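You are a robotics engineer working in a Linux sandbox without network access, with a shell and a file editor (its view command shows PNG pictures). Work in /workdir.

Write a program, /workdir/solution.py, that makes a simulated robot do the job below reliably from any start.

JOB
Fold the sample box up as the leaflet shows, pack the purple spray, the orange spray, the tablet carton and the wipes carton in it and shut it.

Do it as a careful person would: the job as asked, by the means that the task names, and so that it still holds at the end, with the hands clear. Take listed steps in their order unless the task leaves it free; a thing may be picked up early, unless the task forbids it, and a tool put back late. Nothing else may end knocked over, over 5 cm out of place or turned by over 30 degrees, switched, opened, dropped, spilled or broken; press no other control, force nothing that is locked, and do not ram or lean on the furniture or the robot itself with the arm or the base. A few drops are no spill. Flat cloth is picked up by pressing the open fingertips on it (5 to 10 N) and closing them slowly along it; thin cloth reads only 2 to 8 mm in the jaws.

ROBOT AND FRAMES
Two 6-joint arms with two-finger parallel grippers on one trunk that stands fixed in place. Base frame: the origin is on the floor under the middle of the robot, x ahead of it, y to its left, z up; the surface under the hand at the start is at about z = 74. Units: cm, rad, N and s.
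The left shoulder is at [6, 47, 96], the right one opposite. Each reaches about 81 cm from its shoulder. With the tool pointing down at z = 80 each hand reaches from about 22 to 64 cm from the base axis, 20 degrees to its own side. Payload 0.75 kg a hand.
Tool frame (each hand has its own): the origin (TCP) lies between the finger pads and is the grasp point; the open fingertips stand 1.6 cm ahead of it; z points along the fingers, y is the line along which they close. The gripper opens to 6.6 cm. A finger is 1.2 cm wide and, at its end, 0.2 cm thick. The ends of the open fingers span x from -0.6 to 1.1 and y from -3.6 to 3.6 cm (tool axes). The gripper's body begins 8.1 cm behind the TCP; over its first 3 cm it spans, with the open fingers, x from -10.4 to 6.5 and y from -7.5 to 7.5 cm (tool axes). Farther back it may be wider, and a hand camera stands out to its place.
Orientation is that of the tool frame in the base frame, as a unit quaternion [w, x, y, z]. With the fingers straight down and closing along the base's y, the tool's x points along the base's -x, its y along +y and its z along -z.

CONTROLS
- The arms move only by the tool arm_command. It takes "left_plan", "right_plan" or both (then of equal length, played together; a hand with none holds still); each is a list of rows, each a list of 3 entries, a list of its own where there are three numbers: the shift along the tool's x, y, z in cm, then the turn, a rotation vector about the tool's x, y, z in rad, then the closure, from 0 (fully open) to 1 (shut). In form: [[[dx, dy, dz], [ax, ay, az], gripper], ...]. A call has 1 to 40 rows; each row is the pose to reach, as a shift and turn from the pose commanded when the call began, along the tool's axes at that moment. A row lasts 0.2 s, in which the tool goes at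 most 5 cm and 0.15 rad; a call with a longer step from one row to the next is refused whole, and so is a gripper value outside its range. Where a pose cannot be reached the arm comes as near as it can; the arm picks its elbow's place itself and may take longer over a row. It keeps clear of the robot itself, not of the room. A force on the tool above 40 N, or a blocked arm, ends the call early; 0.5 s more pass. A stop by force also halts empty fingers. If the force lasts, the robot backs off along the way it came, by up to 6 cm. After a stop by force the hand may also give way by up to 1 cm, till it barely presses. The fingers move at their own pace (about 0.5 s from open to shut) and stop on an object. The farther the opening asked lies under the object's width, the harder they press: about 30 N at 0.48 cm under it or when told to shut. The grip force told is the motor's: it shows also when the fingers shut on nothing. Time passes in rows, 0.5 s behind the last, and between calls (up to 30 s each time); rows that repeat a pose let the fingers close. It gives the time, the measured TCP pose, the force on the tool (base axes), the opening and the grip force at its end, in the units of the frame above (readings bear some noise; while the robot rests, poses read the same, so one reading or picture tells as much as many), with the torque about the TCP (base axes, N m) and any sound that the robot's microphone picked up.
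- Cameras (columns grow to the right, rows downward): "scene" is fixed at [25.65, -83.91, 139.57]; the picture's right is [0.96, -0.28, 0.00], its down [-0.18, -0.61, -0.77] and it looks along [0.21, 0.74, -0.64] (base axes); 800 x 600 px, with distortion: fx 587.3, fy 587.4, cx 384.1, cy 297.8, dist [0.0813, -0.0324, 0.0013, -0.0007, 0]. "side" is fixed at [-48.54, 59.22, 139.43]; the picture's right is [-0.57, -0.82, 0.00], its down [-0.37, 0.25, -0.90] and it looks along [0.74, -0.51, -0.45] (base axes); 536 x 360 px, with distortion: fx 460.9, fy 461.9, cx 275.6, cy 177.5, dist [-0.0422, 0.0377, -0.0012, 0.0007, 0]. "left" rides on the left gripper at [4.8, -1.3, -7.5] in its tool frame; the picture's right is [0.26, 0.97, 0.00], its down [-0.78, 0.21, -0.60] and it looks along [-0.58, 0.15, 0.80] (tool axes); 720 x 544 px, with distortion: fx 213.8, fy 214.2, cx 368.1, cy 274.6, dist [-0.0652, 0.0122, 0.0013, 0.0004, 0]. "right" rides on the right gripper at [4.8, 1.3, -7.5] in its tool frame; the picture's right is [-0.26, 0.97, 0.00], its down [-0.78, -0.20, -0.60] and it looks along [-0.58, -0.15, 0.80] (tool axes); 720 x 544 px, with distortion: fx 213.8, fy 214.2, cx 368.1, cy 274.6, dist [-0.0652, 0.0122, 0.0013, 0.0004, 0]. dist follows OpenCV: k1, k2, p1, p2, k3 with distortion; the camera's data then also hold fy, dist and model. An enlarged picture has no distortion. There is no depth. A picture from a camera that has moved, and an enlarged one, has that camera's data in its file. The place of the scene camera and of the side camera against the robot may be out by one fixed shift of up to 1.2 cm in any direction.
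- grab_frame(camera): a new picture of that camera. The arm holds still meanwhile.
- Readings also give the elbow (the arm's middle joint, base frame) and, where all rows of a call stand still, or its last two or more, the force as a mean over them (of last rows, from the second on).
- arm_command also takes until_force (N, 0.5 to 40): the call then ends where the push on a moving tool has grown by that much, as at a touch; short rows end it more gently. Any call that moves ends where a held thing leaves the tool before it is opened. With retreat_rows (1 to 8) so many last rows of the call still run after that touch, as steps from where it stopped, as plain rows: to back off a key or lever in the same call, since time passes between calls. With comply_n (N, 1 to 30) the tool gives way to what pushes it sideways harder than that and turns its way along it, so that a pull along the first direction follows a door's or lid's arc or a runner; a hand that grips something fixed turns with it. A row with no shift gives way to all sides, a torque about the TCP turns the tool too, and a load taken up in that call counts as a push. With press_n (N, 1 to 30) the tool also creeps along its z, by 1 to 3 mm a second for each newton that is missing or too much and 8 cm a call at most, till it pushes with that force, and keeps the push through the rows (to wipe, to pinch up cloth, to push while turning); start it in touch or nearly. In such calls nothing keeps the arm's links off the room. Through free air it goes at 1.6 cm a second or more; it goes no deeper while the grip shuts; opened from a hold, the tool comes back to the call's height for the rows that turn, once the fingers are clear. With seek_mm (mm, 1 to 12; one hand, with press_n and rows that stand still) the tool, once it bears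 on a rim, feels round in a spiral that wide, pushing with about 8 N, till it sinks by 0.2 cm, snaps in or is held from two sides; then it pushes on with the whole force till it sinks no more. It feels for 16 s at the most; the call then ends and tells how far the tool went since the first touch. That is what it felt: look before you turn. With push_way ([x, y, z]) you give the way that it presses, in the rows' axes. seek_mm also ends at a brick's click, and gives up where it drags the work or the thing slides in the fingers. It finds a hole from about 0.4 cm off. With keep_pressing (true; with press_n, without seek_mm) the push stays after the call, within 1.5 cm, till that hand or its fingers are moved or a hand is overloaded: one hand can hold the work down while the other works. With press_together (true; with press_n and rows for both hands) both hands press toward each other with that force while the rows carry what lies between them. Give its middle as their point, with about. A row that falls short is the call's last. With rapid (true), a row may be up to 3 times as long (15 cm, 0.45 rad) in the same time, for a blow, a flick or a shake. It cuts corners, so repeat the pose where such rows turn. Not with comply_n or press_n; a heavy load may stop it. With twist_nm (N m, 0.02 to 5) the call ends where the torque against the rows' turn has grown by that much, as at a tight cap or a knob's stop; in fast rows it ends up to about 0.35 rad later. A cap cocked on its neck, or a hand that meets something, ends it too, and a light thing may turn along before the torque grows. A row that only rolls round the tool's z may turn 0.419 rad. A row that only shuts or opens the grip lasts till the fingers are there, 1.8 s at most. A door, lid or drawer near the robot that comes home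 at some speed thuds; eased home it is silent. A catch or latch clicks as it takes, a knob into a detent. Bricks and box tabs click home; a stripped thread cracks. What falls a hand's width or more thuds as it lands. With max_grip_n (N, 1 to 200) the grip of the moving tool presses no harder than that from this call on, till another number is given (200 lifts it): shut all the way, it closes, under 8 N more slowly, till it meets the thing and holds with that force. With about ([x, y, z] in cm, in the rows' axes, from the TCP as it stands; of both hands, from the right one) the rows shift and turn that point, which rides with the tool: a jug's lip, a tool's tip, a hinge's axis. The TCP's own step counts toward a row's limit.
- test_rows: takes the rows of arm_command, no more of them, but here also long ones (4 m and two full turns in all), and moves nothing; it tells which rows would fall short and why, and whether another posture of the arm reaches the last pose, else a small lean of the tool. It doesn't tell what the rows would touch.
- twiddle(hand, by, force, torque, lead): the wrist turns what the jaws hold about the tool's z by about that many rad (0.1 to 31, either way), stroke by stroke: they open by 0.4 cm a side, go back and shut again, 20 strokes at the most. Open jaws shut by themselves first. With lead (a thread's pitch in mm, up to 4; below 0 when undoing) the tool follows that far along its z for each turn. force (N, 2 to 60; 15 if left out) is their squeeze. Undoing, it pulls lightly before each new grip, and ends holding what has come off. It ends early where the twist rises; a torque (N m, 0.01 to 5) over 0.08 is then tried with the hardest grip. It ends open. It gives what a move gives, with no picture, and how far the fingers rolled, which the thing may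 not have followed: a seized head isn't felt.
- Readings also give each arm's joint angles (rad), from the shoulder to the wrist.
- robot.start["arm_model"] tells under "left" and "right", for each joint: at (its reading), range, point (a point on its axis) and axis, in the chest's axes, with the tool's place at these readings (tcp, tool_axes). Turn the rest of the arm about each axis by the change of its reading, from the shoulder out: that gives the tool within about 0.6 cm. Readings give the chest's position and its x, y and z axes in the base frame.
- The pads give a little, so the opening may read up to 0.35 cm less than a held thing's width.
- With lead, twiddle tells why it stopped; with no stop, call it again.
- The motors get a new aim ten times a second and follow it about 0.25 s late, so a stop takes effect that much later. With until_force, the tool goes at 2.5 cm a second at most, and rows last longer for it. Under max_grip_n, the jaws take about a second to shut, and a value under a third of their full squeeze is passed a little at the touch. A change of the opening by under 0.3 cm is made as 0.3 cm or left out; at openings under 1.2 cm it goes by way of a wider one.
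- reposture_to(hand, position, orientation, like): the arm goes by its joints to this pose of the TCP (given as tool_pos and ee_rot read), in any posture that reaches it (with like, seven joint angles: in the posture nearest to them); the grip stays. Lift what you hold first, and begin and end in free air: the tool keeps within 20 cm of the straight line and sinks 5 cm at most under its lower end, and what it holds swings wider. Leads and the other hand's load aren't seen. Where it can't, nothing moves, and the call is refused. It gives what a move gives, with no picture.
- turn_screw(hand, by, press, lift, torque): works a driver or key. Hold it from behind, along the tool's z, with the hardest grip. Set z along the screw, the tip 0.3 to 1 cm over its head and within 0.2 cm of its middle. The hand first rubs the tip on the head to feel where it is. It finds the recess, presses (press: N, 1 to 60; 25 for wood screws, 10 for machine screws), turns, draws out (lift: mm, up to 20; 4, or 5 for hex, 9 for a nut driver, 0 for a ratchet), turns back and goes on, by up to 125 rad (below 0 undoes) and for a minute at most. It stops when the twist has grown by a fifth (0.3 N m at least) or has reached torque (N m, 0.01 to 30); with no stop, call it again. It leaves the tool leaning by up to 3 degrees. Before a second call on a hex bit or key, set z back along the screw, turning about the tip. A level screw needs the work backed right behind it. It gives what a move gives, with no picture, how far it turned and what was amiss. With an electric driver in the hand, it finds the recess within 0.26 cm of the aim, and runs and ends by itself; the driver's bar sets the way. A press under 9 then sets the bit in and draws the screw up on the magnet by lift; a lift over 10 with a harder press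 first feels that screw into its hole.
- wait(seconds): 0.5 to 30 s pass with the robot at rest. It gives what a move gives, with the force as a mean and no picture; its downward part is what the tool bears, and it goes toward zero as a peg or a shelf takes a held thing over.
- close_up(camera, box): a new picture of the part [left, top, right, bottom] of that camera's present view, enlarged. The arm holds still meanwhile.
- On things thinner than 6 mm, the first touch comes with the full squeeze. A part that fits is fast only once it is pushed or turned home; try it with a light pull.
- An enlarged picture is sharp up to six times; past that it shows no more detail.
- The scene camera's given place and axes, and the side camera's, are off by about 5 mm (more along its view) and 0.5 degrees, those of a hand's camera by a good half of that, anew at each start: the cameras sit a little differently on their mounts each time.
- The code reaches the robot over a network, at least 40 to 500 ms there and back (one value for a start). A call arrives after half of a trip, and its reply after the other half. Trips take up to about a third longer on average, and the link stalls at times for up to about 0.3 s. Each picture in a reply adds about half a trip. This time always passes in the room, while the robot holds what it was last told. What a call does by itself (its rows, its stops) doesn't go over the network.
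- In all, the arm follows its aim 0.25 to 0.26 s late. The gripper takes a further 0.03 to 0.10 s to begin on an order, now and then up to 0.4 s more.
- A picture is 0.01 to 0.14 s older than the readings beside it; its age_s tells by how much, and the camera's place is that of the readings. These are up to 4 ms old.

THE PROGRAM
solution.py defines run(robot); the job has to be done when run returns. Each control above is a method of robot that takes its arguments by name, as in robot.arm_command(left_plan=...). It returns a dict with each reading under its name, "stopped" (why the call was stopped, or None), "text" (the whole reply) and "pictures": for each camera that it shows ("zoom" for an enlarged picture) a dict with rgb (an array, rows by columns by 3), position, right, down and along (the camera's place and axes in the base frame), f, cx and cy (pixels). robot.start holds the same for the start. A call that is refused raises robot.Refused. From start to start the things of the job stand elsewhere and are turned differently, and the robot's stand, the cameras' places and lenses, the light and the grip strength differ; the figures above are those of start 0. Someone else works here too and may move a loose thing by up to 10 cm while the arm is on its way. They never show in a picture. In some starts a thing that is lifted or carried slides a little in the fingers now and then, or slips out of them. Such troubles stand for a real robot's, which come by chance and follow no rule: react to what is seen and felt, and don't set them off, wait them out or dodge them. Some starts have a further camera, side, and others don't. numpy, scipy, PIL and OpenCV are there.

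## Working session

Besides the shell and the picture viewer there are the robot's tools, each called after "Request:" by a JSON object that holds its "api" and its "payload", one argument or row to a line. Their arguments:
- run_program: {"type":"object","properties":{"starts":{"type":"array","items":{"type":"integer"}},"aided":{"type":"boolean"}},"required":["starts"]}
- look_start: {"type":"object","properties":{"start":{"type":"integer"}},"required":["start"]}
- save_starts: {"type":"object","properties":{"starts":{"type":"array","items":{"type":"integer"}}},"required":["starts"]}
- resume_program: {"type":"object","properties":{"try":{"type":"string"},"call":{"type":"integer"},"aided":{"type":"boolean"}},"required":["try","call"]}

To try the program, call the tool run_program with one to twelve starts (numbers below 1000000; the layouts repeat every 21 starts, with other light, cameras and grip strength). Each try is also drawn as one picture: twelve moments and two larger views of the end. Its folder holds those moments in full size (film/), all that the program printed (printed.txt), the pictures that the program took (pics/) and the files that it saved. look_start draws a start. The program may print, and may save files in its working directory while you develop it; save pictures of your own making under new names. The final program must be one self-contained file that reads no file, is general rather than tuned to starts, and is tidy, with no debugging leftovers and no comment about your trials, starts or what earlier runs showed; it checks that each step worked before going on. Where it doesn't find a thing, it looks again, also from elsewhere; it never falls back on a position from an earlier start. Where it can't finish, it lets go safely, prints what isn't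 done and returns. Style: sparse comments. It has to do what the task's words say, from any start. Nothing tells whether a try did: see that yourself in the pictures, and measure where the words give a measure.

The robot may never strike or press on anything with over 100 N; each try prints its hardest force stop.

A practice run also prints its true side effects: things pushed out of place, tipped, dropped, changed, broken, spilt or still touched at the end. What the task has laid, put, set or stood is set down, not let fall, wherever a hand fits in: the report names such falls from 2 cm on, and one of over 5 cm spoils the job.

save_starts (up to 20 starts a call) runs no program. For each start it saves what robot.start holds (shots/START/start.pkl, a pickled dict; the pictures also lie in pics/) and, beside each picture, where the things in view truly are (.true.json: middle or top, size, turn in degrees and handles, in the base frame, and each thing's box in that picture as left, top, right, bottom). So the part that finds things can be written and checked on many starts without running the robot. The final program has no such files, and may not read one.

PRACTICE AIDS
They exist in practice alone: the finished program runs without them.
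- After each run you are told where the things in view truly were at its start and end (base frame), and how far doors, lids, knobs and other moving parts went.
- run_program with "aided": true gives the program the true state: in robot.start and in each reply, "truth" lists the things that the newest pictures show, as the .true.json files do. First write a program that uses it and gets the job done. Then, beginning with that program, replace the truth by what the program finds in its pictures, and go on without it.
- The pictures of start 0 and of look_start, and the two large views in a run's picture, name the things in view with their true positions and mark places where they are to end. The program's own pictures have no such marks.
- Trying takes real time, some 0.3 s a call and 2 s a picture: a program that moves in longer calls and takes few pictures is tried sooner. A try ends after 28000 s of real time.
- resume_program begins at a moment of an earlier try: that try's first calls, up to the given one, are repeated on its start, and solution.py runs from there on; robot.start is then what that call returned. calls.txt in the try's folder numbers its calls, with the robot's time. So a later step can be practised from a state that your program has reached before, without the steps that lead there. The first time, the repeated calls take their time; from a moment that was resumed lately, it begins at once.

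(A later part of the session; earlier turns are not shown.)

```bash
cd /workdir && cat src/k_pack.py
```

```text
# ---------------------------------------------------------------- packing

Grip = namedtuple('Grip', 'spin lean along width')
WALLS = ['floor'] + SIDES + FORE_EARS + REAR_EARS + FRONT_CHAIN
WIDER = 0.55


class Packer(Worker):
    def __init__(self, eyes):
        super().__init__(eyes)
        self.held = None

    def within(self, item, across, back, front):
        X, Y, _ = self.plan.box.local(item.points()).T
        return np.abs(X).max() < across and Y.min() > -back and Y.max() < front

    def stowed(self, item):
        """Whether it lies in the box, clear of where the lid's wings and flap go."""
        return self.within(item, 8.8, 9.2, 6.6)

    def others(self, kind):
        return [item for item in {**self.plan.goods, **self.plan.packed}.values() if item.kind != kind]

    def neighbours(self, kind):
        """Points of the other goods, in the box's frame."""
        return self.plan.box.local(np.vstack([NOTHING] + [item.points() for item in self.others(kind)]))

    def slots(self, kind):
        """(cost, item) for free places in the box: sprays across its back, cartons before them."""
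        box, others = self.plan.box, self.others(kind)
        if Item(kind, 0, 0, 0).round:
            places = [(2 * (y + 5.7) + 0.1 * abs(x), x, y, yaw)
                      for x, y, yaw in itertools.product((0, -1.6, 1.6), np.arange(-5.7, 3.5, 0.25), (0, 180))]
        else:
            xs = (-4.8, -3.7, 3.7, 4.8) + (0,) * (len(self.plan.packed) > 2)
            places = [(0.6 * abs(y - 3.4) + 0.4 * abs(abs(x) - 3.7), x, y, yaw)
                      for x, y, yaw in itertools.product(xs, np.arange(4.4, -5.5, -0.25), range(0, 360, 90))]
        slots = [(cost, Item(kind, *box.world((x, y, 0))[:2], box.yaw + yaw)) for cost, x, y, yaw in sorted(places)]
        return [(cost, item) for cost, item in slots
                if self.within(item, 8.2, 7.3, 6.95) and not any(item.meets(one, 0.2) for one in others)]

    def stopovers(self, kind):
        """(cost, item) for free places on the table, from where a thing can be taken with a better grip."""
        box, rest = self.plan.box, np.vstack(list(self.eyes.rest.values()))
        taken = cKDTree(np.vstack([self.neighbours(kind), box.points(), box.local(rest)])[:, :2])
        return [(20 + 0.1 * abs(x - 42), Item(kind, x, y, yaw))
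                for x, y in itertools.product(range(38, 57, 3), np.arange(-6, rest[:, 1].max(initial=15) - 3, 3))
                if taken.query(box.local((x, y, 0))[:2])[0] > 6.5 for yaw in range(0, 360, 30)]

    def priced(self, cost, poses, around, least=0.05, **more):
        """An option for poses that are given in the room, if the fingers stay clear of the points around."""
        poses = [self.plan.box.local_pose(pose) for pose in poses]
        gap = hand_gap(poses[-1], around[np.linalg.norm(around - poses[-1].p, axis=1) < 18])
        return [Option(cost + 4 * max(0.55 - gap, 0), poses, [{}] * len(poses), WALLS, **more)] * bool(gap > least)

    def surroundings(self, kind):
        walls = self.plan.box.points(WALLS[1:])
        return np.vstack([self.neighbours(kind), walls])

    def best(self, hand, options, far=WORK_X):
        """(cost, option) for the cheapest of the options that the hand can do."""
        plan = self.plan
        for cost, option, poses in plan.ranked(hand, options, [plan.box], 0):
            if plan.clears_box(option) and all(plan.in_room(hand_corners(pose), far) for pose in plan.box.poses(poses)):
                return cost[0], option
        return np.inf, None

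    def placing(self, hand, grip, slots, around):
        """(cost, option) for the best way to set down what is held with that grip."""
        options, tried = [], {}
        for cost, item in slots:
            for roll in (0, 10, -10, 20, -20) if item.round else (0,):
                if tried.setdefault((item.yaw, roll), 0) < 9 and cosd(roll) * cosd(grip.lean) > cosd(48):
                    found = self.priced(cost + (roll / 20) ** 2, [item.grasp(grip, WIDER, roll)], around, args=item)
                    options += found
                    tried[item.yaw, roll] += len(found)
        return self.best(hand, options)

    @staticmethod
    def approach(item, grip, roll):
        """The pose from which the thing is looked at and the one, with open fingers, in which it is taken."""
        pose = item.grasp(grip, 2.2, roll)
        return [lifted(shifted(pose, -pose.R[:, 2] * 8), TABLE + 6), pose]

    def picking(self, item):
        """The hand, and the option for it, with which a thing is best taken and then set down."""
        around, slots, found = self.surroundings(item.kind), self.slots(item.kind), []
        far = max(WORK_X, item.points()[:, 0].max() + 1.5)
        spins, shifts, rolls = ((0, 180), (0,), (0,)) if item.round else (range(0, 360, 90), (0, -1.2, 1.2), (0, 10, -10))
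        for hand, spin, lean, along in itertools.product(HANDS, spins, LEANS + (46, -46), shifts):
            grip, options = Grip(spin, lean, along, item.kind.size[spin % 180 == 0]), []
            for roll in rolls:
                cost = (lean / 35) ** 2 + abs(along) / 2 + abs(roll) / 4 + 5 * (grip.width > 5)
                options += self.priced(cost, self.approach(item, grip, roll), around, args=(grip, roll))
            cost, option = self.best(hand, options, far)
            found += [(cost, hand, option)] * bool(option)
        best = (np.inf, None, None)
        for cost, hand, option in sorted(found, key=lambda entry: entry[0]):
            if cost < best[0]:
                cost += min(self.placing(hand, option.args[0], slots, around)[0], 20)
                best = min(best, (cost, hand, option), key=lambda entry: entry[0])
        if not best[2]:
            raise Trouble(f'no hand can take the {item.kind.name}')
        return best[1:]

    @staticmethod
    def near(item, seen, distance):
        """seen, turned like item, if it is as good as the same."""
        if seen:
            turned = wrap(seen.yaw - item.yaw, 360 if item.round else 180)
            if np.hypot(seen.x - item.x, seen.y - item.y) < distance and abs(turned) < 14:
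                return seen._replace(yaw=item.yaw + turned)

    def pick(self, kind):
        plan, go, local = self.plan, self.plan.go, self.plan.box.local_pose
        seen = self.eyes.locate(kind, HANDS[0])
        for _ in range(4):
            item = plan.goods[kind] = seen
            hand, option = self.picking(item)
            self.chosen = (hand, option.poses[0].R)
            plan.park(other(hand))
            plan.come_over(hand, option.poses[0])
            go(hand, option.poses[:1], 3.0)
            seen = spot([self.eyes.view(hand)], kind)
            note(f'pick {hand} {kind.name} {option.args}', item=seen or item) #DEBUG
            if item := self.near(item, seen, 1.5):
                break
            seen = seen or self.eyes.locate(kind, hand)
        else:
            raise Trouble(f'the {kind.name} does not stay where it is')
        grip, roll = option.args
        above, pose = map(local, self.approach(item, grip, roll))
        self.body.arm[hand].trail = []
        go(hand, [above, shifted(pose, -pose.R[:, 2] * 2.5), pose], 1.5)
        seen = spot([self.eyes.view(hand)], kind)
        note(f'  between {bool(seen)}', item=seen or item) #DEBUG
        if not self.near(item, seen, 1.2):
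            raise Stopped(f'the {kind.name} is not between the fingers')
        self.feel(hand, [shifted(pose, UP * (CARD - hand_corners(pose)[:, 2].min()))])
        go(hand, [pose] * 2 + [pose._replace(w=0.0)] * 6, max_grip_n=kind.squeeze)
        note(f'  gripped {self.body.opening(hand)} {self.body.squeeze(hand)}N {self.astray(hand)[:2]}', item=item) #DEBUG
        if not self.has(hand, kind, grip):
            go(hand, [pose] * 3)
            raise Stopped(f'the {kind.name} is not in the grip')
        taken, grip = self.body.pose(hand), grip._replace(along=grip.along + self.astray(hand) @ about(UP, item.yaw + grip.spin)[:, 0])
        self.held, self.body.load[hand] = (hand, kind, grip), (item.points() - taken.p) @ taken.R
        del plan.goods[kind]
        self.body.arm[hand].trail = []
        go(hand, [shifted(pose, UP * 1.5)], 0.7)
        self.body.arm[hand].trail = []

    def has(self, hand, kind, grip):
        return -0.8 < self.body.opening(hand) - grip.width < 0.45

    def forget_load(self):
        self.held, self.body.load = None, {}

    def put(self, in_box=True):
        plan, (hand, kind, grip) = self.plan, self.held
        around = self.surroundings(kind)
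        option = self.placing(hand, grip, self.slots(kind) * in_box, around)[1] or self.placing(hand, grip, self.stopovers(kind), around)[1]
        if not option:
            raise Trouble(f'there is no place for the {kind.name}')
        pose, self.chosen = option.poses[0], (hand, option.poses[0].R)
        plan.come_over(hand, pose)
        self.see(hand)
        plan.come_over(hand, pose)
        if not self.has(*self.held):
            return
        note(f'put {plan.box.local(option.args.origin)} {wrap(option.args.yaw - plan.box.yaw):.0f} cost {option.cost:.1f} op {self.body.opening(hand)}', item=option.args) #DEBUG
        self.come_down(hand, pose)
        if self.within(option.args, 8.2, 7.3, 6.95):
            pose = shifted(pose, -EY * max(plan.box.local(option.args.points())[:, 1].max() - 5.4, 0))
        plan.go(hand, [shifted(pose, UP * 0.5)], step=0.4)
        off = self.astray(hand) @ plan.box.R
        pose = shifted(pose, -np.clip(off, -0.7, 0.7) * (np.abs(off) > 0.3))
        plan.go(hand, [shifted(pose, UP * 0.3), pose, pose._replace(push=-UP * 4)], step=0.4)
        note(f'  down {self.too_high(hand):.2f} off {off[:2]} {(self.astray(hand) @ plan.box.R)[:2]} op {self.body.opening(hand)}', item=option.args) #DEBUG
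        if self.too_high(hand) > 1.5:
            raise Stopped(f'the {kind.name} has come down on something')
        self.forget_load()
        pose = pose._replace(w=min(self.body.opening(hand) + WIDER + 0.15, OPEN))
        self.body.arm[hand].want = self.body.arm[hand].want._replace(w=pose.w)
        plan.go(hand, [pose._replace(push=-UP * 2)] * 4 + [pose, shifted(pose, UP * 3)], step=0.8)
        plan.go(hand, [lifted(pose, 9.0)._replace(w=OPEN)], 3.0, max_grip_n=200)
        self.body.arm[hand].trail = []

    def check(self, kind, hand):
        """Look where a thing lies; tells whether it is packed."""
        item = self.eyes.locate(kind, hand)
        self.plan.packed.pop(kind, None)
        self.plan.goods.pop(kind, None)
        (self.plan.packed if self.stowed(item) else self.plan.goods)[kind] = item
        note(f'  check {kind.name} {self.stowed(item)} {self.plan.box.local(item.origin)} {wrap(item.yaw - self.plan.box.yaw):.0f}', item=item) #DEBUG
        return kind in self.plan.packed

    def pack_one(self, kind):
        self.plan.failed, fallen = [], False
        for _ in range(16):
            if self.held and not self.has(*self.held):
                print(f'the {kind.name} has slipped out of the fingers')
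                self.forget_load()
                self.get_clear(self.chosen[0])
                fallen = True
            elif self.held:
                self.attempt(self.put)
            elif self.check(kind, self.chosen[0]) and not fallen:
                return
            else:
                fallen = False
                self.attempt(self.place_box)
                self.attempt(self.pick, kind)
        raise Trouble(f'the {kind.name} is not packed')

    def pack(self):
        for kind in KINDS * 2:
            self.pack_one(kind)
```

```bash
cd /workdir && cat src/a_math.py src/b_arm.py src/c_box.py
```

```text
import copy
import functools
import itertools
import re
from collections import namedtuple

import cv2
import numpy as np
from scipy.optimize import least_squares
from scipy.spatial import ConvexHull, cKDTree
from scipy.spatial.transform import Rotation

HANDS = ('left', 'right')
TABLE = 74.0
OPEN = 6.6
EX, EY, UP = np.eye(3)


class Trouble(Exception):
    """A step cannot be done as planned."""


class Stopped(Trouble):
    """A move did not run to its end."""


def unit(v):
    v = np.asarray(v, float)
    return v / np.linalg.norm(v)


def turn(vector):
    return cv2.Rodrigues(np.asarray(vector, float))[0]


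def about(axis, degrees):
    return turn(np.asarray(axis, float) * np.radians(degrees))


def rotvec(R):
    return Rotation.from_matrix(R).as_rotvec()


def frame(z, y):
    z = unit(z)
    y = unit(y - z * (y @ z))
    return np.column_stack([np.cross(y, z), y, z])


def sind(a):
    return np.sin(np.radians(a))


def cosd(a):
    return np.cos(np.radians(a))


def wrap(degrees, period=360):
    return (degrees + period / 2) % period - period / 2


# ---------------------------------------------------------------- arms

Pose = namedtuple('Pose', 'p R w push', defaults=(OPEN, (0, 0, 0)))
PRESSED = 7.5
TIP_Z, TIP_X, TIP_HALF, TIP_THICK, FACE_LEAN = 1.6, 0.25, 0.58, 0.2, 0.1


def tip_pose(point, R, w, side=0, push=(0, 0, 0)):
    """Pose that puts the lowest corner of a fingertip (side -1 or 1; 0: between them) at point."""
    x = TIP_X - TIP_HALF * np.clip(R[2, 0] / 0.05, -1, 1)
    return Pose(point - R @ [x, side * (w / 2 + TIP_THICK), TIP_Z], R, w, push)


def blend(a, b, f):
    return Pose(a.p + (b.p - a.p) * f, a.R @ turn(rotvec(a.R.T @ b.R) * f), a.w + (b.w - a.w) * f,
                np.add(a.push, np.subtract(b.push, a.push) * f))


def angle_between(a, b):
    return np.arccos(np.clip((np.vdot(a.R, b.R) - 1) / 2, -1, 1))


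def between(start, way, step, swing):
    """The poses of way with as many put between that no step is longer than step and swing."""
    rows = []
    for goal in way:
        n = max(np.linalg.norm(goal.p - start.p) / step, angle_between(start, goal) / swing,
                np.linalg.norm(np.subtract(goal.push, start.push)) / 5, abs(goal.w - start.w) / 1.5, 1)
        n = int(np.ceil(n - 1e-6))
        rows += [blend(start, goal, (i + 1) / n) for i in range(n)]
        start = goal
    return rows


class Arm:
    """Kinematics of one arm, its calibration, and what its soft joints have to be told."""
    UPPER, CRANK, FORE, HAND = np.hypot(30, 6), np.arctan2(6, 30), 30.0, 20.0
    LOW = np.array([-3.054, -1.815, 0.035, -3.054, -1.832, -3.054])
    HIGH = np.array([3.054, 1.221, 3.106, 3.054, 2.199, 3.054])
    PLAY = np.array([3.5, 22, 10.5, 3.8, 6.3, 5.0]) / 1000
    STIFF = np.array([200, 200, 420, 100, 150, 20])
    FELT = np.array([0.3, 2.8, 2.1])

    def __init__(self, hand):
        self.hand = hand
        self.side = 1 if hand == 'left' else -1
        self.base = np.array([6.0, 47.0 * self.side, 96.0])
        self.sign = np.array([-self.side, 1, 1, -self.side, 1, -self.side])
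        self.calibrate(np.zeros(12))
        self.q = self.goal = self.want = self.told = None
        self.trail = []
        self.lag = np.zeros(6)

    def calibrate(self, errors):
        """errors: joint offsets (rad), shift (cm) and tilt (rad) of the arm's foot."""
        self.offsets, self.shift, self.tilt = errors[:6], errors[6:9], turn(errors[9:12])

    def chain(self, q):
        a = q * self.sign
        R1 = turn(UP * a[0])
        elbow = self.base + R1 @ [np.sin(a[1] + self.CRANK), 0, np.cos(a[1] + self.CRANK)] * self.UPPER
        R3 = R1 @ turn(EY * (a[1] + a[2]))
        wrist = elbow + R3[:, 2] * self.FORE
        R4 = R3 @ turn(UP * a[3])
        R = R4 @ turn(EY * a[4]) @ turn(UP * a[5])
        axes = np.array([UP, R1[:, 1], R1[:, 1], R3[:, 2], R4[:, 1], R[:, 2]]) * self.sign[:, None]
        return wrist + R[:, 2] * self.HAND, R, axes, np.array([self.base, self.base, elbow, wrist, wrist, wrist])

    def place(self, q):
        """Where the tool truly is at these joint readings."""
        p, R = self.chain(q + self.offsets)[:2]
        return self.base + self.shift + self.tilt @ (p - self.base), self.tilt @ R

    def solve(self, p, R):
        """Joint readings that truly put the tool there (nan out of reach); takes stacks of poses."""
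        R = self.tilt.T @ R
        x, y, z = np.moveaxis((p - self.shift - self.base) @ self.tilt - R[..., 2] * self.HAND, -1, 0)
        c = (x * x + y * y + z * z - self.UPPER ** 2 - self.FORE ** 2) / (2 * self.UPPER * self.FORE)
        bend, waist = np.arccos(np.where(np.abs(c) <= 1, c, np.nan)), np.arctan2(y, x)
        rise = np.arctan2(np.hypot(x, y), z) - np.arctan2(self.FORE * np.sin(bend), self.UPPER + self.FORE * c)
        cw, sw, cf, sf = np.cos(waist), np.sin(waist), np.cos(rise + bend), np.sin(rise + bend)
        forearm = np.stack([cw * cf, sw * cf, -sf, -sw, cw, 0 * cw, cw * sf, sw * sf, cf], -1)
        M = forearm.reshape(x.shape + (3, 3)) @ R
        q = [waist, rise - self.CRANK, bend + self.CRANK, np.arctan2(M[..., 1, 2], M[..., 0, 2]),
             np.arccos(np.clip(M[..., 2, 2], -1, 1)), np.arctan2(M[..., 2, 1], -M[..., 2, 0])]
        return np.stack(q, -1) * self.sign - self.offsets

    def slack(self, q):
        """How far (rad) the joints are from their stops and from a straight wrist."""
        room = np.minimum(np.minimum(q - self.LOW, self.HIGH - q).min(-1), q[..., 4] - 0.3)
        return np.nan_to_num(room, nan=-1.0)

    def sag(self, q):
        _, R, axes, _ = self.chain(q)
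        hand = axes @ np.cross(UP, R[:, 2])
        upper, fore = np.sin(q[1] + self.CRANK), np.sin(q[1] + q[2])
        return np.array([0, 21 * upper + 12.5 * fore, 5.5 * fore, 8 * hand[3], 5 * hand[4], 0]) / 1000

    def reading(self, q, ways, push):
        """The force that would be read, friction and all, while the joints move those ways; takes stacks."""
        waist, shoulder, elbow = np.moveaxis(100 * self.FELT * (self.sign * ways)[..., :3], -1, 0)
        heading, a, b = q[..., 0] * self.sign[0], q[..., 1] + self.CRANK, q[..., 1] + q[..., 2]
        r, z = self.UPPER * np.sin(a) + self.FORE * np.sin(b), self.UPPER * np.cos(a) + self.FORE * np.cos(b)
        size = self.FORE * self.UPPER * np.sin(a - b)
        out, round_ = (elbow * r - shoulder * self.FORE * np.sin(b)) / size, waist / r
        force = [out * np.cos(heading) - round_ * np.sin(heading), out * np.sin(heading) + round_ * np.cos(heading),
                 (elbow * z - shoulder * self.FORE * np.cos(b)) / size]
        return np.linalg.norm(np.stack(force, -1) + push, axis=-1)

    def at_ease(self, q):
        """Whether the arm is far from its stops, and bent enough that its friction won't stop it; takes stacks."""
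        return (self.slack(q) > 0.18) & (self.reading(q, np.array([1, 1, -1, 0, 0, 0]), 0) < 35)

    def aim(self, pose):
        """The pose to command next, allowing for sag, friction and the push that is wanted."""
        q = self.solve(pose.p, pose.R)
        if self.slack(q) < 0:
            raise Trouble(f'the {self.hand} arm cannot reach {np.round(pose.p)}')
        p, R, axes, points = self.chain(q)
        give = np.cross(axes, p + R[:, 2] * TIP_Z - points) @ pose.push / 100 / self.STIFF
        sag, play = self.sag(q), self.PLAY.copy()
        play[1] = 0.009 + 0.6 * max(sag[1], 0.012)
        moving = np.abs(q - self.goal) > 0.001
        if np.linalg.norm(pose.push) > PRESSED:
            # friction fades in a joint that stands still against something
            self.lag = np.clip((q - self.goal) / 0.002, -1, 1)
            moving[:] = True
        else:
            self.lag[moving] = np.sign(q - self.goal)[moving]
        self.goal[moving] = q[moving]
        self.want = pose
        return Pose(*self.chain(self.goal + give - sag + play * self.lag)[:2], pose.w)


class Body:
    """Both arms and the calls that move them."""

    def __init__(self, robot):
        self.robot = robot
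        self.arm = {h: Arm(h) for h in HANDS}
        self.clicks, self.load = 0, {}
        self.read(robot.start)

    def read(self, reply):
        self.reply = reply
        self.clicks += sum(line.count('click') for line in reply['text'].splitlines() if line.startswith('heard'))
        for h, arm in self.arm.items():
            arm.q = np.delete(reply[h + '_joint angles'], 2)

    def opening(self, hand):
        return self.reply[hand + '_opening']

    def squeeze(self, hand):
        return self.reply[hand + '_finger_force']

    def pose(self, hand):
        return Pose(*self.arm[hand].place(self.arm[hand].q), self.opening(hand))

    def command(self, hand, p, R):
        self.read(self.robot.reposture_to(hand=hand, position=p.tolist(), like=np.insert(self.arm[hand].q, 2, 0).tolist(),
                                          orientation=np.roll(Rotation.from_matrix(R).as_quat(), 1).tolist()))

    def rezero(self, hand):
        """Command an absolute pose at the arm's present place, since rows count from the last command."""
        arm = self.arm[hand]
        q = np.clip(arm.q - arm.sag(arm.q), arm.LOW + 0.005, arm.HIGH - 0.005)
        p, R = arm.chain(q)[:2]
        try:
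            self.command(hand, p, R)
        except self.robot.Refused:
            pass
        w = arm.want.w if arm.want else self.opening(hand)
        arm.told, arm.goal, arm.want = Pose(p, R, w), arm.q.copy(), self.pose(hand)._replace(w=w)
        arm.lag = np.clip((q + arm.sag(q) - arm.q) / arm.PLAY, -1, 1)

    def move(self, ways, step=2.0, swing=0.08, **options):
        """Take each hand through its list of poses; one with a load stays shut."""
        ways = {h: [pose._replace(w=0.0) for pose in way] if h in self.load else way for h, way in ways.items()}
        for h in ways:
            if self.arm[h].told is None:
                self.rezero(h)
        rows = {h: between(self.arm[h].want, way + way[-1:] * int(np.linalg.norm(way[-1].push) > PRESSED), step, swing)
                for h, way in ways.items()}
        count = max(map(len, rows.values()))
        try:
            aims = [{h: self.arm[h].told for h in ways}]
            for i in range(count):
                last, aim = aims[-1], {h: self.arm[h].aim(rows[h][min(i, len(rows[h]) - 1)]) for h in ways}
                n = max(int(max(np.linalg.norm(aim[h].p - last[h].p) / 4.9, angle_between(aim[h], last[h]) / 0.147))
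                        for h in ways) + 1
                aims += [{h: blend(last[h], aim[h], (k + 1) / n) for h in ways} for k in range(n)]
            for h in ways:
                self.arm[h].trail += rows[h]
            while len(aims) > 1:
                n = next((i for i, aim in enumerate(aims[1:41]) if max(angle_between(aim[h], aims[0][h]) for h in ways) > 2.6), 40)
                aims = aims[self.send({h: [aim[h] for aim in aims[1:n + 1]] for h in ways}, options):]
        except Trouble:
            for h in ways:
                self.arm[h].told = None
            raise

    def send(self, aims, options):
        """Play rows in one call; returns how many of them are done."""
        plans, done = {}, min(map(len, aims.values()))
        for h, rows in aims.items():
            told = self.arm[h].told
            plans[h + '_plan'] = [[((a.p - told.p) @ told.R).tolist(), rotvec(told.R.T @ a.R).tolist(),
                                   float(np.clip(1 - a.w / OPEN, 0, 1))] for a in rows]
        try:
            verdict = self.robot.test_rows(**plans)
            if any('fall short' in key for key in verdict):
                raise Stopped('a move would fall short: ' + verdict['text'])
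            self.read(self.robot.arm_command(**plans, **options))
            if why := self.reply['stopped']:
                # card that shifts between the fingers ends a call as if it were dropped
                shifted_in = re.search(r'row (\d+).*left the tool', why)
                if self.load or not shifted_in:
                    raise Stopped(why.split(' (the readings')[0].split(';')[0]
                                  + f', of {done}' #DEBUG
                                  )
                done = min(int(shifted_in[1]), done)
                note(f'   resent {done}') #DEBUG
                for h, rows in aims.items():
                    self.command(h, *rows[done - 1][:2])
        except self.robot.Refused as why:
            raise Stopped(f'a move was refused: {why}')
        for h, rows in aims.items():
            self.arm[h].told = rows[done - 1]
        return done
# ---------------------------------------------------------------- the box and the hand as shapes

CARD = 0.3
Panel = namedtuple('Panel', 'parent hinge out outline')


def box_panels():
    """The blank, laid flat: +y is the front, -y the lid; '+' names the side at +x."""
    def whole(half):
        return half + [(-x, y) for x, y in half[::-1]]

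    spec = {
        'floor': (None, (0, 0), (0, 0), whole([(9.65, -8.15), (9.65, 8.15)])),
        'front': ('floor', (0, 8.15), (0, 1), whole([(9.7, 8.15), (9.7, 12.95)])),
        'rim': ('front', (0, 12.95), (0, 1), whole([(9.35, 12.95), (9.3, 13.64)])),
        'inner': ('rim', (0, 13.64), (0, 1), whole([(9.3, 13.64), (9.0, 18.2), (6.9, 18.2), (6.8, 18.48),
                                                    (3.8, 18.48), (3.67, 18.2)])),
        'back': ('floor', (0, -8.15), (0, -1), whole([(9.7, -8.15), (9.7, -12.98)])),
        'lid': ('back', (0, -12.98), (0, -1), whole([(9.18, -12.98), (9.18, -28.3)])),
        'flap': ('lid', (0, -28.3), (0, -1), whole([(8.65, -28.3), (7.5, -32.25)])),
    }
    paired = {
        'side': ('floor', (9.65, 0), (1, 0), [(9.65, -7.83), (14.42, -7.83), (14.42, 7.83), (9.65, 7.83)]),
        'fore ear': ('side', (12, 7.83), (0, 1), [(9.9, 7.83), (14.2, 7.83), (14.2, 11.7), (13.2, 13.72), (9.9, 13.72)]),
        'rear ear': ('side', (12, -7.83), (0, -1),
                     [(9.9, -7.83), (14.2, -7.83), (14.2, -11.45), (13.2, -13.4), (9.9, -13.4)]),
        'wing': ('lid', (9.18, -22), (1, 0), [(9.18, -13.0), (11.5, -15.3), (13.1, -18), (13.1, -26.1), (9.18, -27.6)]),
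    }
    for name, (parent, hinge, out, outline) in paired.items():
        for mark, m in (('+', (1, 1)), ('-', (-1, 1))):
            spec[name + mark] = (parent + mark * (parent == 'side'), np.multiply(hinge, m), np.multiply(out, m),
                                 np.multiply(outline, m))
    panels = {}
    for name, (parent, hinge, out, outline) in spec.items():
        outline = np.array(outline, float)
        if cv2.contourArea(outline.astype('f4'), True) < 0:
            outline = outline[::-1]
        panels[name] = Panel(parent, np.array([*hinge, CARD / 2]), np.array([*out, 0.0]),
                             np.column_stack([outline, np.full(len(outline), CARD / 2)]))
    return panels


def panel_points(panel):
    corners = panel.outline
    points = [np.linspace(a, b, int(np.linalg.norm(b - a) / 0.5) + 1, endpoint=False)
              for a, b in zip(corners, np.roll(corners, -1, 0))]
    low, high = corners.min(0), corners.max(0)
    inside = [(x, y, CARD / 2) for x in np.arange(low[0] + 1, high[0], 1.2) for y in np.arange(low[1] + 1, high[1], 1.2)
              if cv2.pointPolygonTest(corners[:, :2].astype('f4'), (x, y), False) > 0]
    return np.vstack(points + [np.reshape(inside, (-1, 3))])


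PANELS = box_panels()
PANEL_POINTS = {name: panel_points(panel) for name, panel in PANELS.items()}
CREASES = [name for name in PANELS if name != 'floor']
SIDES, FORE_EARS, REAR_EARS, WINGS = [[name + '+', name + '-'] for name in ('side', 'fore ear', 'rear ear', 'wing')]
FRONT_CHAIN, LID_CHAIN = ['front', 'rim', 'inner'], ['back', 'lid', 'flap']


@functools.lru_cache(256)
def panel_frames(angles):
    """For each panel (R, t) from the flat blank into the box's frame."""
    frames = {'floor': (np.eye(3), np.zeros(3))}
    for name, angle in zip(CREASES, angles):
        panel = PANELS[name]
        R, t = frames[panel.parent]
        fold = about(np.cross(panel.out, UP), angle)
        frames[name] = (R @ fold, R @ (panel.hinge - fold @ panel.hinge) + t)
    return frames


class Box:
    """Where the box stands and how far each crease is folded (degrees)."""

    def __init__(self, x, y, yaw, angles=None):
        self.x, self.y, self.yaw = x, y, yaw
        self.angles = dict(angles or dict.fromkeys(CREASES, 0.0))

    @property
    def origin(self):
        return np.array([self.x, self.y, TABLE])

    @property
    def R(self):
        return about(UP, self.yaw)

    def world(self, points):
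        return np.asarray(points) @ self.R.T + self.origin

    def local(self, points):
        return (np.asarray(points) - self.origin) @ self.R

    def poses(self, poses):
        R = self.R
        return [Pose(R @ a.p + self.origin, R @ a.R, a.w, R @ a.push) for a in poses]

    def local_pose(self, pose):
        return Pose(self.local(pose.p), self.R.T @ pose.R, pose.w, np.dot(pose.push, self.R))

    def folded(self, change):
        return Box(self.x, self.y, self.yaw, {**self.angles, **change})

    def stepped(self, step):
        """The box moved by step: x, y, yaw and then the folds."""
        angles = {name: self.angles[name] + more for name, more in zip(CREASES, step[3:])}
        return Box(self.x + step[0], self.y + step[1], self.yaw + step[2], {**self.angles, **angles})

    def frames(self):
        return panel_frames(tuple(self.angles[name] for name in CREASES))

    def at(self, name, flat):
        R, t = self.frames[name]
        return np.asarray(flat) @ R.T + t

    def points(self, names=PANELS):
        return np.vstack([self.at(name, PANEL_POINTS[name]) for name in names])

    def top(self):
        return self.points()[:, 2].max()


def block(xs, ys, zs):
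    return np.array(list(itertools.product(xs, ys, zs)), float)


FINGER = np.vstack([block((TIP_X - TIP_HALF, TIP_X + TIP_HALF), (0, TIP_THICK), (TIP_Z,)),
                    block((-2.6, 2.4), (0.55, 2.45), (-3.8,)), block((-2.95, 2.85), (0.7, 2.7), (-5.3,)),
                    block((-2.0, 2.0), (0.9, 2.8), (-7.8,))])
HOUSING = [block((-1.9, 1.9), (-7.6, 7.6), (-7.7, -10.3)), block((-3.4, 3.4), (-7.6, 7.6), (-9.8, -10.3)),
           block((1.8, 6.5), (-2.7, 2.7), (-7.3, -9.9)), block((-4.2, 3.2), (-3.6, 3.6), (-9.0, -23.0)),
           np.vstack([block((-10.2,), (-2.4, 2.4), (-9.8,)), block((-11.4,), (-2.4, 2.4), (-12.2,)),
                      block((-7.4, -4.0), (-2.4, 2.4), (-14.2,)), block((-4.0,), (-2.4, 2.4), (-11.5,))])]
FINGER_FACES = ConvexHull(FINGER).equations
HOUSING_FACES = [ConvexHull(part).equations for part in HOUSING]
HOUSING_POINTS = np.vstack(HOUSING)
HOUSING_CLOUD = np.unique([(a + b) / 2 for part in HOUSING for a in part for b in part], axis=0)


def finger_corners(w):
    one = FINGER + [0, w / 2, 0]
    return np.vstack([one, one * [1, -1, 1]])


def finger_gap(pose, points):
    """About how far the nearest of the points is from the fingers (below 0: inside)."""
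    local = (points - pose.p) @ pose.R
    local[:, 1] = np.abs(local[:, 1]) - pose.w / 2
    return (local @ FINGER_FACES[:, :3].T + FINGER_FACES[:, 3]).max(1).min(initial=99)


def housing_gap(pose, points):
    local = (points - pose.p) @ pose.R
    local = local[(local[:, 2] < -2) & (np.abs(local[:, :2]) < 16).all(1)]
    return min((local @ faces[:, :3].T + faces[:, 3]).max(1).min(initial=99) for faces in HOUSING_FACES)


def hands_gap(a, b):
    """About how far two hands are from each other."""
    gaps = []
    for one, other in ((a, b), (b, a)):
        points = np.vstack([finger_corners(one.w), HOUSING_CLOUD]) @ one.R.T + one.p
        gaps += [housing_gap(other, points), finger_gap(other, points)]
    return min(gaps)
```

```bash
cd /workdir && cat src/e_goods.py src/f_plan.py
```

```text
# ---------------------------------------------------------------- the goods

Kind = namedtuple('Kind', 'name colour size grasp squeeze')
KINDS = [Kind('purple spray', 'purple', (11.6, 3.1, 3.1), -2.2, 18), Kind('orange spray', 'orange', (11.6, 3.1, 3.1), -2.2, 18),
         Kind('tablet carton', 'green', (6.0, 4.0, 2.2), 0.0, 8), Kind('wipes carton', 'blue', (6.0, 4.5, 2.0), 0.0, 8)]
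# log(red / green) and log(blue / green)
PALETTE = {'white': (0, 0), 'card': (0.18, -0.22), 'wall': (-0.17, 0.08), 'teal': (-0.6, 0.04), 'yellow': (0.04, -0.4),
           'orange': (0.4, -0.48), 'purple': (0.1, 0.28), 'green': (-0.36, -0.2), 'blue': (-0.34, 0.34), 'salmon': (0.21, -0.1)}
SHADE = {name: index + 1 for index, name in enumerate(PALETTE)}
BLURRED = [('blue', 'wall'), ('green', 'wall'), ('green', 'teal'), ('orange', 'yellow'), ('yellow', 'orange'), ('white', 'wall'),
           ('salmon', 'card'), ('salmon', 'white')]
WORTH = np.pad([[(1.5 if drawn == seen else 0 if (drawn, seen) in BLURRED else -0.6) * (0.4 if drawn == 'white' else 1)
                 for seen in PALETTE] for drawn in PALETTE], (1, 0))


def rod(start, end, radius, count=2):
    return np.array([(x, radius * cosd(a), 1.55 + radius * sind(a)) for x in np.linspace(start, end, count) for a in range(0, 360, 30)])


@functools.cache
def parts_of(kind):
    """(corners, shade) of the convex parts that show; x runs along the thing from its middle, z up from its underside."""
    length, width, height = kind.size
    if width == height:
        cuts, shades = (-5.7, -3.8, -3.55, -1.5, -0.6, 0.35), ('yellow', kind.colour, 'white', kind.colour, 'yellow')
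        return [(rod(a, b, 1.3 if shade == 'yellow' else 1.5), SHADE[shade]) for a, b, shade in zip(cuts, cuts[1:], shades)] + [
            (rod(1.2, 5.4, 0.8), SHADE['purple' if kind.colour == 'purple' else 'salmon'])]
    return [(block((-length / 2, length / 2), (-width / 2, width / 2), (0, height)), SHADE[kind.colour]),
            (block((-2.5, 2.5), (-0.35 * width, 0.35 * width), (height,)), SHADE['white'])]


@functools.cache
def cloud_of(kind):
    length, width, height = kind.size
    if width == height:
        return np.vstack([rod(-5.8, 0.6, 1.55, 10), rod(1.2, 5.8, 1.05, 7)])
    return block(np.linspace(-length, length, 11) / 2, np.linspace(-width, width, 8) / 2, (0, height / 2, height))


class Item(namedtuple('Item', 'kind x y yaw')):
    """One of the goods where it lies: on the table, the rest or the box's floor, which are all within 3 mm of BASE."""
    BASE = TABLE + CARD

    @property
    def round(self):
        return self.kind.size[1] == self.kind.size[2]

    @property
    def origin(self):
        return np.array([self.x, self.y, self.BASE])

    def world(self, points):
        return np.asarray(points) @ about(UP, self.yaw).T + self.origin

    def points(self):
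        return self.world(cloud_of(self.kind))

    def ground(self):
        """The item and, under a spray, its part of the rest."""
        return np.vstack([self.points(), self.world(block(range(-6, 7), (-3.3, -2, 2, 3.3)[:4 * self.round], (0.3,)).reshape(-1, 3))])

    def meets(self, item, margin):
        outlines = [((a.x, a.y), np.add(a.kind.size[:2], margin).tolist(), a.yaw) for a in (self, item)]
        return cv2.rotatedRectangleIntersection(*outlines)[0] > 0

    def grasp(self, grip, wider, roll=0):
        """The pose that takes it with that grip, rolled about its middle."""
        middle = UP * self.kind.size[2] / 2
        pose = standing(np.array([grip.along, 0, 0.85]), about(EY, grip.lean) @ DOWN, min(grip.width + wider, OPEN))
        R = about(UP, self.yaw + grip.spin) @ about(EX, roll)
        return Pose(self.world(middle + EX * self.kind.grasp) + R @ (pose.p - middle), R @ pose.R, pose.w)


def shades_of(view):
    """For each pixel the nearest colour of the palette; 0 where it is dark or hidden."""
    if view.shades is None:
        red, green, blue = np.moveaxis(np.log(view.rgb + 0.1), 2, 0)
        nearest = np.argmin([(red - green - a) ** 2 + (blue - green - b) ** 2 for a, b in PALETTE.values()], axis=0) + 1
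        nearest[(nearest == SHADE['salmon']) & (view.rgb[..., 0] < 0.7)] = SHADE['card']
        view.shades = (nearest * (view.free > 0.5) * (view.rgb.max(2) > np.where(nearest > SHADE['teal'], 0.22, DARK))).astype('u1')
    return view.shades


def likeness(view, item):
    """The areas (cm2) of the item that the picture bears out less those that it belies, and both together."""
    shades, depth = shades_of(view), (item.origin - view.t) @ view.R[:, 2]
    parts = sorted(((item.world(corners), shade) for corners, shade in parts_of(item.kind)),
                   key=lambda part: -np.linalg.norm(part[0].mean(0) - view.t))
    outlines = [view.pixels(corners) for corners, _ in parts]
    (left, top), (right, bottom) = np.clip([np.vstack(outlines).min(0), np.vstack(outlines).max(0) + 2], 0, shades.shape[::-1]).astype(int)
    if depth < 6 or left == right or top == bottom:
        return np.zeros(2)
    drawn = np.zeros((bottom - top, right - left), 'u1')
    for outline, (_, shade) in zip(outlines, parts):
        cv2.fillConvexPoly(drawn, cv2.convexHull(((outline - [left, top]) * 16).astype('i4')), shade, shift=4)
    worth = WORTH[drawn, shades[top:bottom, left:right]]
    return np.array([worth.sum(), np.abs(worth).sum()]) * (depth / view.f[0]) ** 2 * depth / np.linalg.norm(item.origin - view.t)


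def spot(views, kind):
    """The thing of that kind where the pictures show it, or None."""
    def score(place):
        return sum(max(likeness(view, Item(kind, *place))[0], -2) for view in views)

    seeds = []
    for view in views:
        _, _, stats, middles = cv2.connectedComponentsWithStats((shades_of(view) == SHADE[kind.colour]).astype('u1'))
        for index in 1 + np.argsort(-stats[1:, cv2.CC_STAT_AREA])[:6]:
            ray = view.R @ [*(middles[index] - view.c) / view.f, 1]
            x, y, _ = view.t + ray * (TABLE + 2 - view.t[2]) / min(ray[2], -0.01)
            if stats[index, cv2.CC_STAT_AREA] > 8 and 12 < x < 90 and abs(y) < 50:
                seeds.append((x, y))
    if not seeds:
        return None
    behind = 1.0 if kind.grasp else 0.0
    found = [climb(score, max(((x + behind * cosd(yaw), y + behind * sind(yaw), yaw) for x, y in seeds), key=score),
                   np.diag([1.0, 1.0, 12]), 2) for yaw in range(0, 360, 30)]
    item = Item(kind, *climb(score, max(found, key=lambda entry: entry[1])[0], np.diag([0.2, 0.2, 3]), 2)[0])
    return item if any(good > 6 and good > 0.5 * both for good, both in (likeness(view, item) for view in views)) else None


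# ---------------------------------------------------------------- choosing and reaching a way to work

Option = namedtuple('Option', 'cost poses folds touches pin args team held', defaults=([], None, None, None, None))
Choice = namedtuple('Choice', 'hand option hold place')
PLATFORM_X, PLATFORM_TOP = 18.5, 88.5
WORK_X, WORK_Y = 58.0, -44.0
LEANS = (0, 12, -12, 24, -24, 34, -34, 42, -42)
DOWN = frame(-UP, EY)
NOTHING = np.zeros((0, 3))


def other(hand):
    return HANDS[hand == 'left']


def attitudes(leans):
    """(lean, orientation) of a hand that points down, leaning and spun every way."""
    return [(lean, about([cosd(heading), sind(heading), 0], lean) @ about(UP, spin) @ DOWN) for lean in leans
            for heading in range(0, 360 if lean else 1, 45) for spin in range(0, 360, 45)]


def hand_corners(pose):
    return np.vstack([finger_corners(pose.w), HOUSING_POINTS]) @ pose.R.T + pose.p


def shifted(pose, by):
    return pose._replace(p=pose.p + by, push=(0, 0, 0))


def lifted(pose, height, load=NOTHING):
    """The pose raised till no part of the hand is lower than height, nor its load much lower."""
    lowest = min(hand_corners(pose)[:, 2].min(), (load @ pose.R[2]).min(initial=99) + pose.p[2] + 0.9)
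    return shifted(pose, UP * max(0.0, height - lowest))


def hand_gap(pose, points):
    return min(housing_gap(pose, points), finger_gap(pose, points))


def standing(point, R, w=0.0):
    """The pose whose fingertips just stand on point."""
    pose = Pose(point - R @ [TIP_X, 0, TIP_Z], R, w)
    return shifted(pose, UP * (point[2] - (finger_corners(w) @ R[2]).min() - pose.p[2]))


class Planner:
    """Picks the hands, their leans and, if need be, a better place for the box; takes the hands there."""

    def __init__(self, body):
        self.body = body
        self.box = self.home = self.table_edge = None
        self.goods, self.packed, self.things, self.platform = {}, {}, NOTHING, PLATFORM_X
        self.caution, self.failed, self.barred, self.nudge = 0.0, [], [], dict.fromkeys(HANDS, 0.0)

    def clear_height(self):
        return 7.8 if self.body.load else max(self.box.top, 4.0) + 2.5

    def hover(self, pose):
        return lifted(pose, self.clear_height())

    def clears_box(self, option):
        others = [n for n in PANELS if n not in option.touches]
        steps = list(zip(option.poses, option.folds))
        for pose, folds in (steps[0], steps[-1]):
            steps += [(blend(pose, self.hover(pose), f), folds) for f in (0.25, 0.5, 0.75)]
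        for pose, folds in steps:
            box = self.box.folded(folds)
            raised = box.points(others)
            if ((HOUSING_POINTS @ pose.R[2]).min() + pose.p[2] < 1.3 or housing_gap(pose, box.points()) < 0.8
                    or finger_gap(pose, raised[raised[:, 2] > 0.5]) < 0.3):
                return False
        return True

    def in_room(self, points, far=WORK_X):
        """Whether the points stay over the near part of the table or over ground that the blank has covered."""
        X, Y, height = self.home.local(points).T
        x, y = points[:, 0] - 0.4 * height, points[:, 1] + 1.3 * height
        return (((x < far) & (y > WORK_Y)) | ((X - 0.4 * height < 15.5) & (Y + 1.3 * height > -33.5) & (y > WORK_Y - 4))).all()

    def clears_room(self, poses):
        return all(self.in_room(hand_corners(pose)) and hand_gap(pose, self.things) > 0.5 for pose in poses)

    def peak(self, hand, poses):
        """The greatest force that will be read on the way through the poses."""
        arm = self.body.arm[hand]
        q = arm.solve(np.array([a.p for a in poses]), np.array([a.R for a in poses]))
        return arm.reading(q[1:], np.clip(np.diff(q, axis=0) / 0.002, -1, 1), np.array([a.push for a in poses[1:]])).max()

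    def strain(self, hand, poses, origins, turns):
        """For each place of the box, how near the arm comes to its stops and to a stop by force (inf: beyond)."""
        arm = self.body.arm[hand]
        p, push = [np.array([getattr(a, part) for a in poses], float) @ turns.transpose(0, 2, 1) for part in ('p', 'push')]
        q = arm.solve(p + origins[:, None], turns[:, None] @ np.array([a.R for a in poses]))
        slack, steps = arm.slack(q).min(1), np.diff(q, axis=1)
        cost, fit = np.full(len(q), np.inf), (slack > 0.06) & (np.abs(steps) < 2.0).all((1, 2))
        if fit.any():
            q, push, ways = q[fit], push[fit], np.clip(steps[fit] / 0.015, -1, 1)
            lesser = np.minimum(np.abs(push[:, :-1]), np.abs(push[:, 1:])) * np.sign(push[:, 1:])
            peak = np.hstack([arm.reading(q[:, :-1], ways, lesser), arm.reading(q[:, 1:], ways, push[:, 1:]),
                              arm.reading(q[:, [0, -1]], np.array([0, 1, -1, 0, 0.5, 0]), 0)]).max(1)
            cost[fit] = ((np.maximum(0.25 - slack[fit], 0) * 6) ** 2 + (np.maximum(peak + self.caution - 28, 0) / 4) ** 3
                         + np.where(peak < 40, 0, np.inf))
        return cost

    def places(self, shift):
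        """Places for the box on ground that it has covered or toward the robot; it can be turned by a raised wall."""
        box, found = self.box, []
        outline = box.points()
        outline = np.vstack([outline[ConvexHull(outline[:, :2]).vertices], outline[::12]])
        yaws = [yaw for yaw in np.arange(shift[2] - 36, 37, 12) if self.raised_walls() and 5 < abs(yaw - box.yaw) < 42]
        for x, y, yaw in itertools.product(np.arange(shift[0] - 14, 13, 2), np.arange(shift[1] - 12, 13, 3), [box.yaw] + yaws):
            there = Box(box.x + x, box.y + y, yaw, box.angles)
            points = there.world(outline)
            if any(np.linalg.norm(there.origin - a.origin) + abs(yaw - a.yaw) / 4 < 3.5 for a in self.barred):
                continue
            if ((x or y or yaw != box.yaw) and there.x > self.table_edge + 5 and points[:, 0].min() > 12
                    and points[:, 1].max() < max(self.home.y + 20, 12) and self.in_room(points)
                    and (not len(self.things) or cKDTree(self.things[:, :2]).query(points[:, :2])[0].min() > 1.5)):
                found.append(there)
        return found

    def raised_walls(self):
        return [mark for mark in '+-' if self.box.angles['side' + mark] > 66]

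    def ranked(self, hand, options, places, toll):
        """(cost for each place of the box, option, its poses from hover to hover) of those in reach, the cheapest first."""
        origins, turns = np.array([box.origin for box in places]), np.array([box.R for box in places])
        found = []
        for option in options:
            poses = [self.hover(option.poses[0]), *option.poses, self.hover(option.poses[-1])]
            cost = option.cost + toll + self.strain(hand, poses, origins, turns)
            cost += 3 * sum(hand == who and np.trace(R.T @ poses[0].R) > 2.97 for who, R in self.failed)
            if option.pin is not None:
                cost[turns[:, 0] @ option.pin + origins[:, 0] < self.table_edge + 1] = np.inf
            if np.isfinite(cost.min()):
                corners = np.vstack([hand_corners(pose) for pose in poses])
                low = corners[corners[:, 2] < PLATFORM_TOP - TABLE]
                cost[(low @ turns[:, 0].T).min(0, initial=99) + origins[:, 0] < self.platform] = np.inf
            if np.isfinite(cost.min()):
                found.append((cost, option, poses))
        return sorted(found, key=lambda entry: entry[0].min())

    def choose(self, options, hands=HANDS, holds=None, may_shift=True, besides=()):
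        """The best way to do one of the options, with the other hand at one of the holds if any are given.

        It counts for a place of the box if the left hand can also do one of the options besides.
        """
        verdicts = {}
        cost, choice = self.search(options, hands, holds, [self.box], verdicts, besides=besides)
        for shift in itertools.product((0, 1), (0, 1.5), (0, 6)):
            if cost > 2.5 + len(self.packed) and may_shift:
                choice = self.search(options, hands, holds, self.places(shift), verdicts, cost, besides)[1] or choice
            if choice:
                return choice
        raise Trouble('no hand can get there')

    def search(self, options, hands, holds, places, verdicts, best=np.inf, besides=()):
        if not places:
            return best, None
        toll = np.array([0 if box is self.box else 2 + 0.1 * np.linalg.norm(box.origin - self.box.origin)
                         + 0.02 * abs(box.yaw - self.box.yaw) for box in places])
        if besides:
            toll = np.min([toll + 20] + [cost for cost, *_ in self.ranked('left', besides, places, toll)], axis=0)
        pairs = []
        for hand in hands:
            work = self.ranked(hand, options, places, toll)
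            rest = self.ranked(other(hand), holds, places, 0) if holds is not None and work else [(0 * toll, None, [])]
            costs = np.array([b[0] for b in rest]).reshape(-1, len(places))
            pairs += [(least, hand, a, b) for a in work for b, least in zip(rest, (a[0] + costs).min(1)) if least < best]

        def usable(option):
            if id(option) not in verdicts:
                verdicts[id(option)] = option is None or self.clears_box(option)
            return verdicts[id(option)]

        choice, patience = None, 4000
        for least, hand, (cost, option, poses), (more, hold, held) in sorted(pairs, key=lambda pair: pair[0]):
            if least >= best or not patience:
                break
            if hold and hold.team != option.team or not (usable(option) and usable(hold)):
                continue
            patience -= 1
            if hold and any(hands_gap(a, b) < 2.0 for b in held[:2] for a in poses[:option.held][::-1]):
                continue
            cost = cost + more
            for k in np.argsort(cost)[:30]:
                if cost[k] < best and self.clears_room(places[k].poses(poses + held)):
                    best, choice = cost[k], Choice(hand, option, hold, places[k])
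        return best, choice

    def go(self, hand, poses, step=2.0, **options):
        """Move through poses that are given in the box's frame."""
        self.body.move({hand: [a._replace(p=a.p + UP * self.nudge[hand]) for a in self.box.poses(poses)]}, step, **options)

    def route(self, hand, goal):
        """A way to a pose in free air, by the joints and over the box; a load is turned last, once it is clear of the table's edge."""
        arm = self.body.arm[hand]
        height = TABLE + (self.clear_height() if self.box else 15.0) - 0.3
        load = self.body.load.get(hand, NOTHING)
        start = lifted(self.body.pose(hand), height, load)
        a, b = arm.solve(start.p, start.R), arm.solve(goal.p, goal.R)
        if min(arm.slack(a), arm.slack(b)) < 0:
            raise Trouble(f'the {hand} arm cannot get over the box')
        corners = [a, np.r_[b[:5], a[5]], b] if len(load) and abs(b - a)[5] > 0.3 else [a, b]
        joints = np.vstack([np.linspace(one, two, int(np.abs(two - one).max() / 0.24) + 2)[1:] for one, two in zip(corners, corners[1:])])
        return [start] + [lifted(Pose(*arm.place(q), w), height, load)
                          for q, w in zip(joints[:-1], np.linspace(start.w, goal.w, len(joints) + 1)[1:])] + [goal]

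    def travel(self, hand, goal):
        arm, self.nudge[hand] = self.body.arm[hand], 0.0
        for tries_left in (2, 1, 0):
            self.body.rezero(hand)
            try:
                return self.body.move({hand: self.route(hand, goal)}, step=3.8, swing=0.125)
            except Stopped as why:
                if not tries_left or 'passed its limit' not in str(why):
                    raise
                print(why) #DEBUG
                self.draw_in(hand)
            finally:
                arm.trail = []

    def draw_in(self, hand):
        """Raise the arm and bend it, one joint at a time, since their friction adds up in a stretched arm."""
        arm = self.body.arm[hand]
        for change in np.diag([0, -0.22, 0.26, 0, 0, 0])[1:3]:
            self.body.rezero(hand)
            self.body.move({hand: [Pose(*arm.place(arm.q + change * f), arm.want.w) for f in (0.25, 0.5, 0.75, 1)]}, 3.8)

    def park(self, hand):
        """Take the hand aside, with its camera on the work."""
        side = self.body.arm[hand].side
        goal = Pose(np.array([26.0, 36.0 * side, 97.0]), about(EY, -16) @ about(EX, -42 * side) @ DOWN)
        if np.linalg.norm(self.body.pose(hand).p - goal.p) > 3:
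            self.travel(hand, goal)

    def make_way(self, hand, goal):
        there = self.body.pose(other(hand))
        if min(hands_gap(a, there) for a in self.route(hand, goal)) < 2.0:
            self.park(other(hand))

    def come_over(self, hand, pose):
        """Bring the hand over a pose that is given in the box's frame; the other one makes way if need be."""
        goal = self.box.poses([self.hover(pose)])[0]
        self.make_way(hand, goal)
        self.travel(hand, goal)
```

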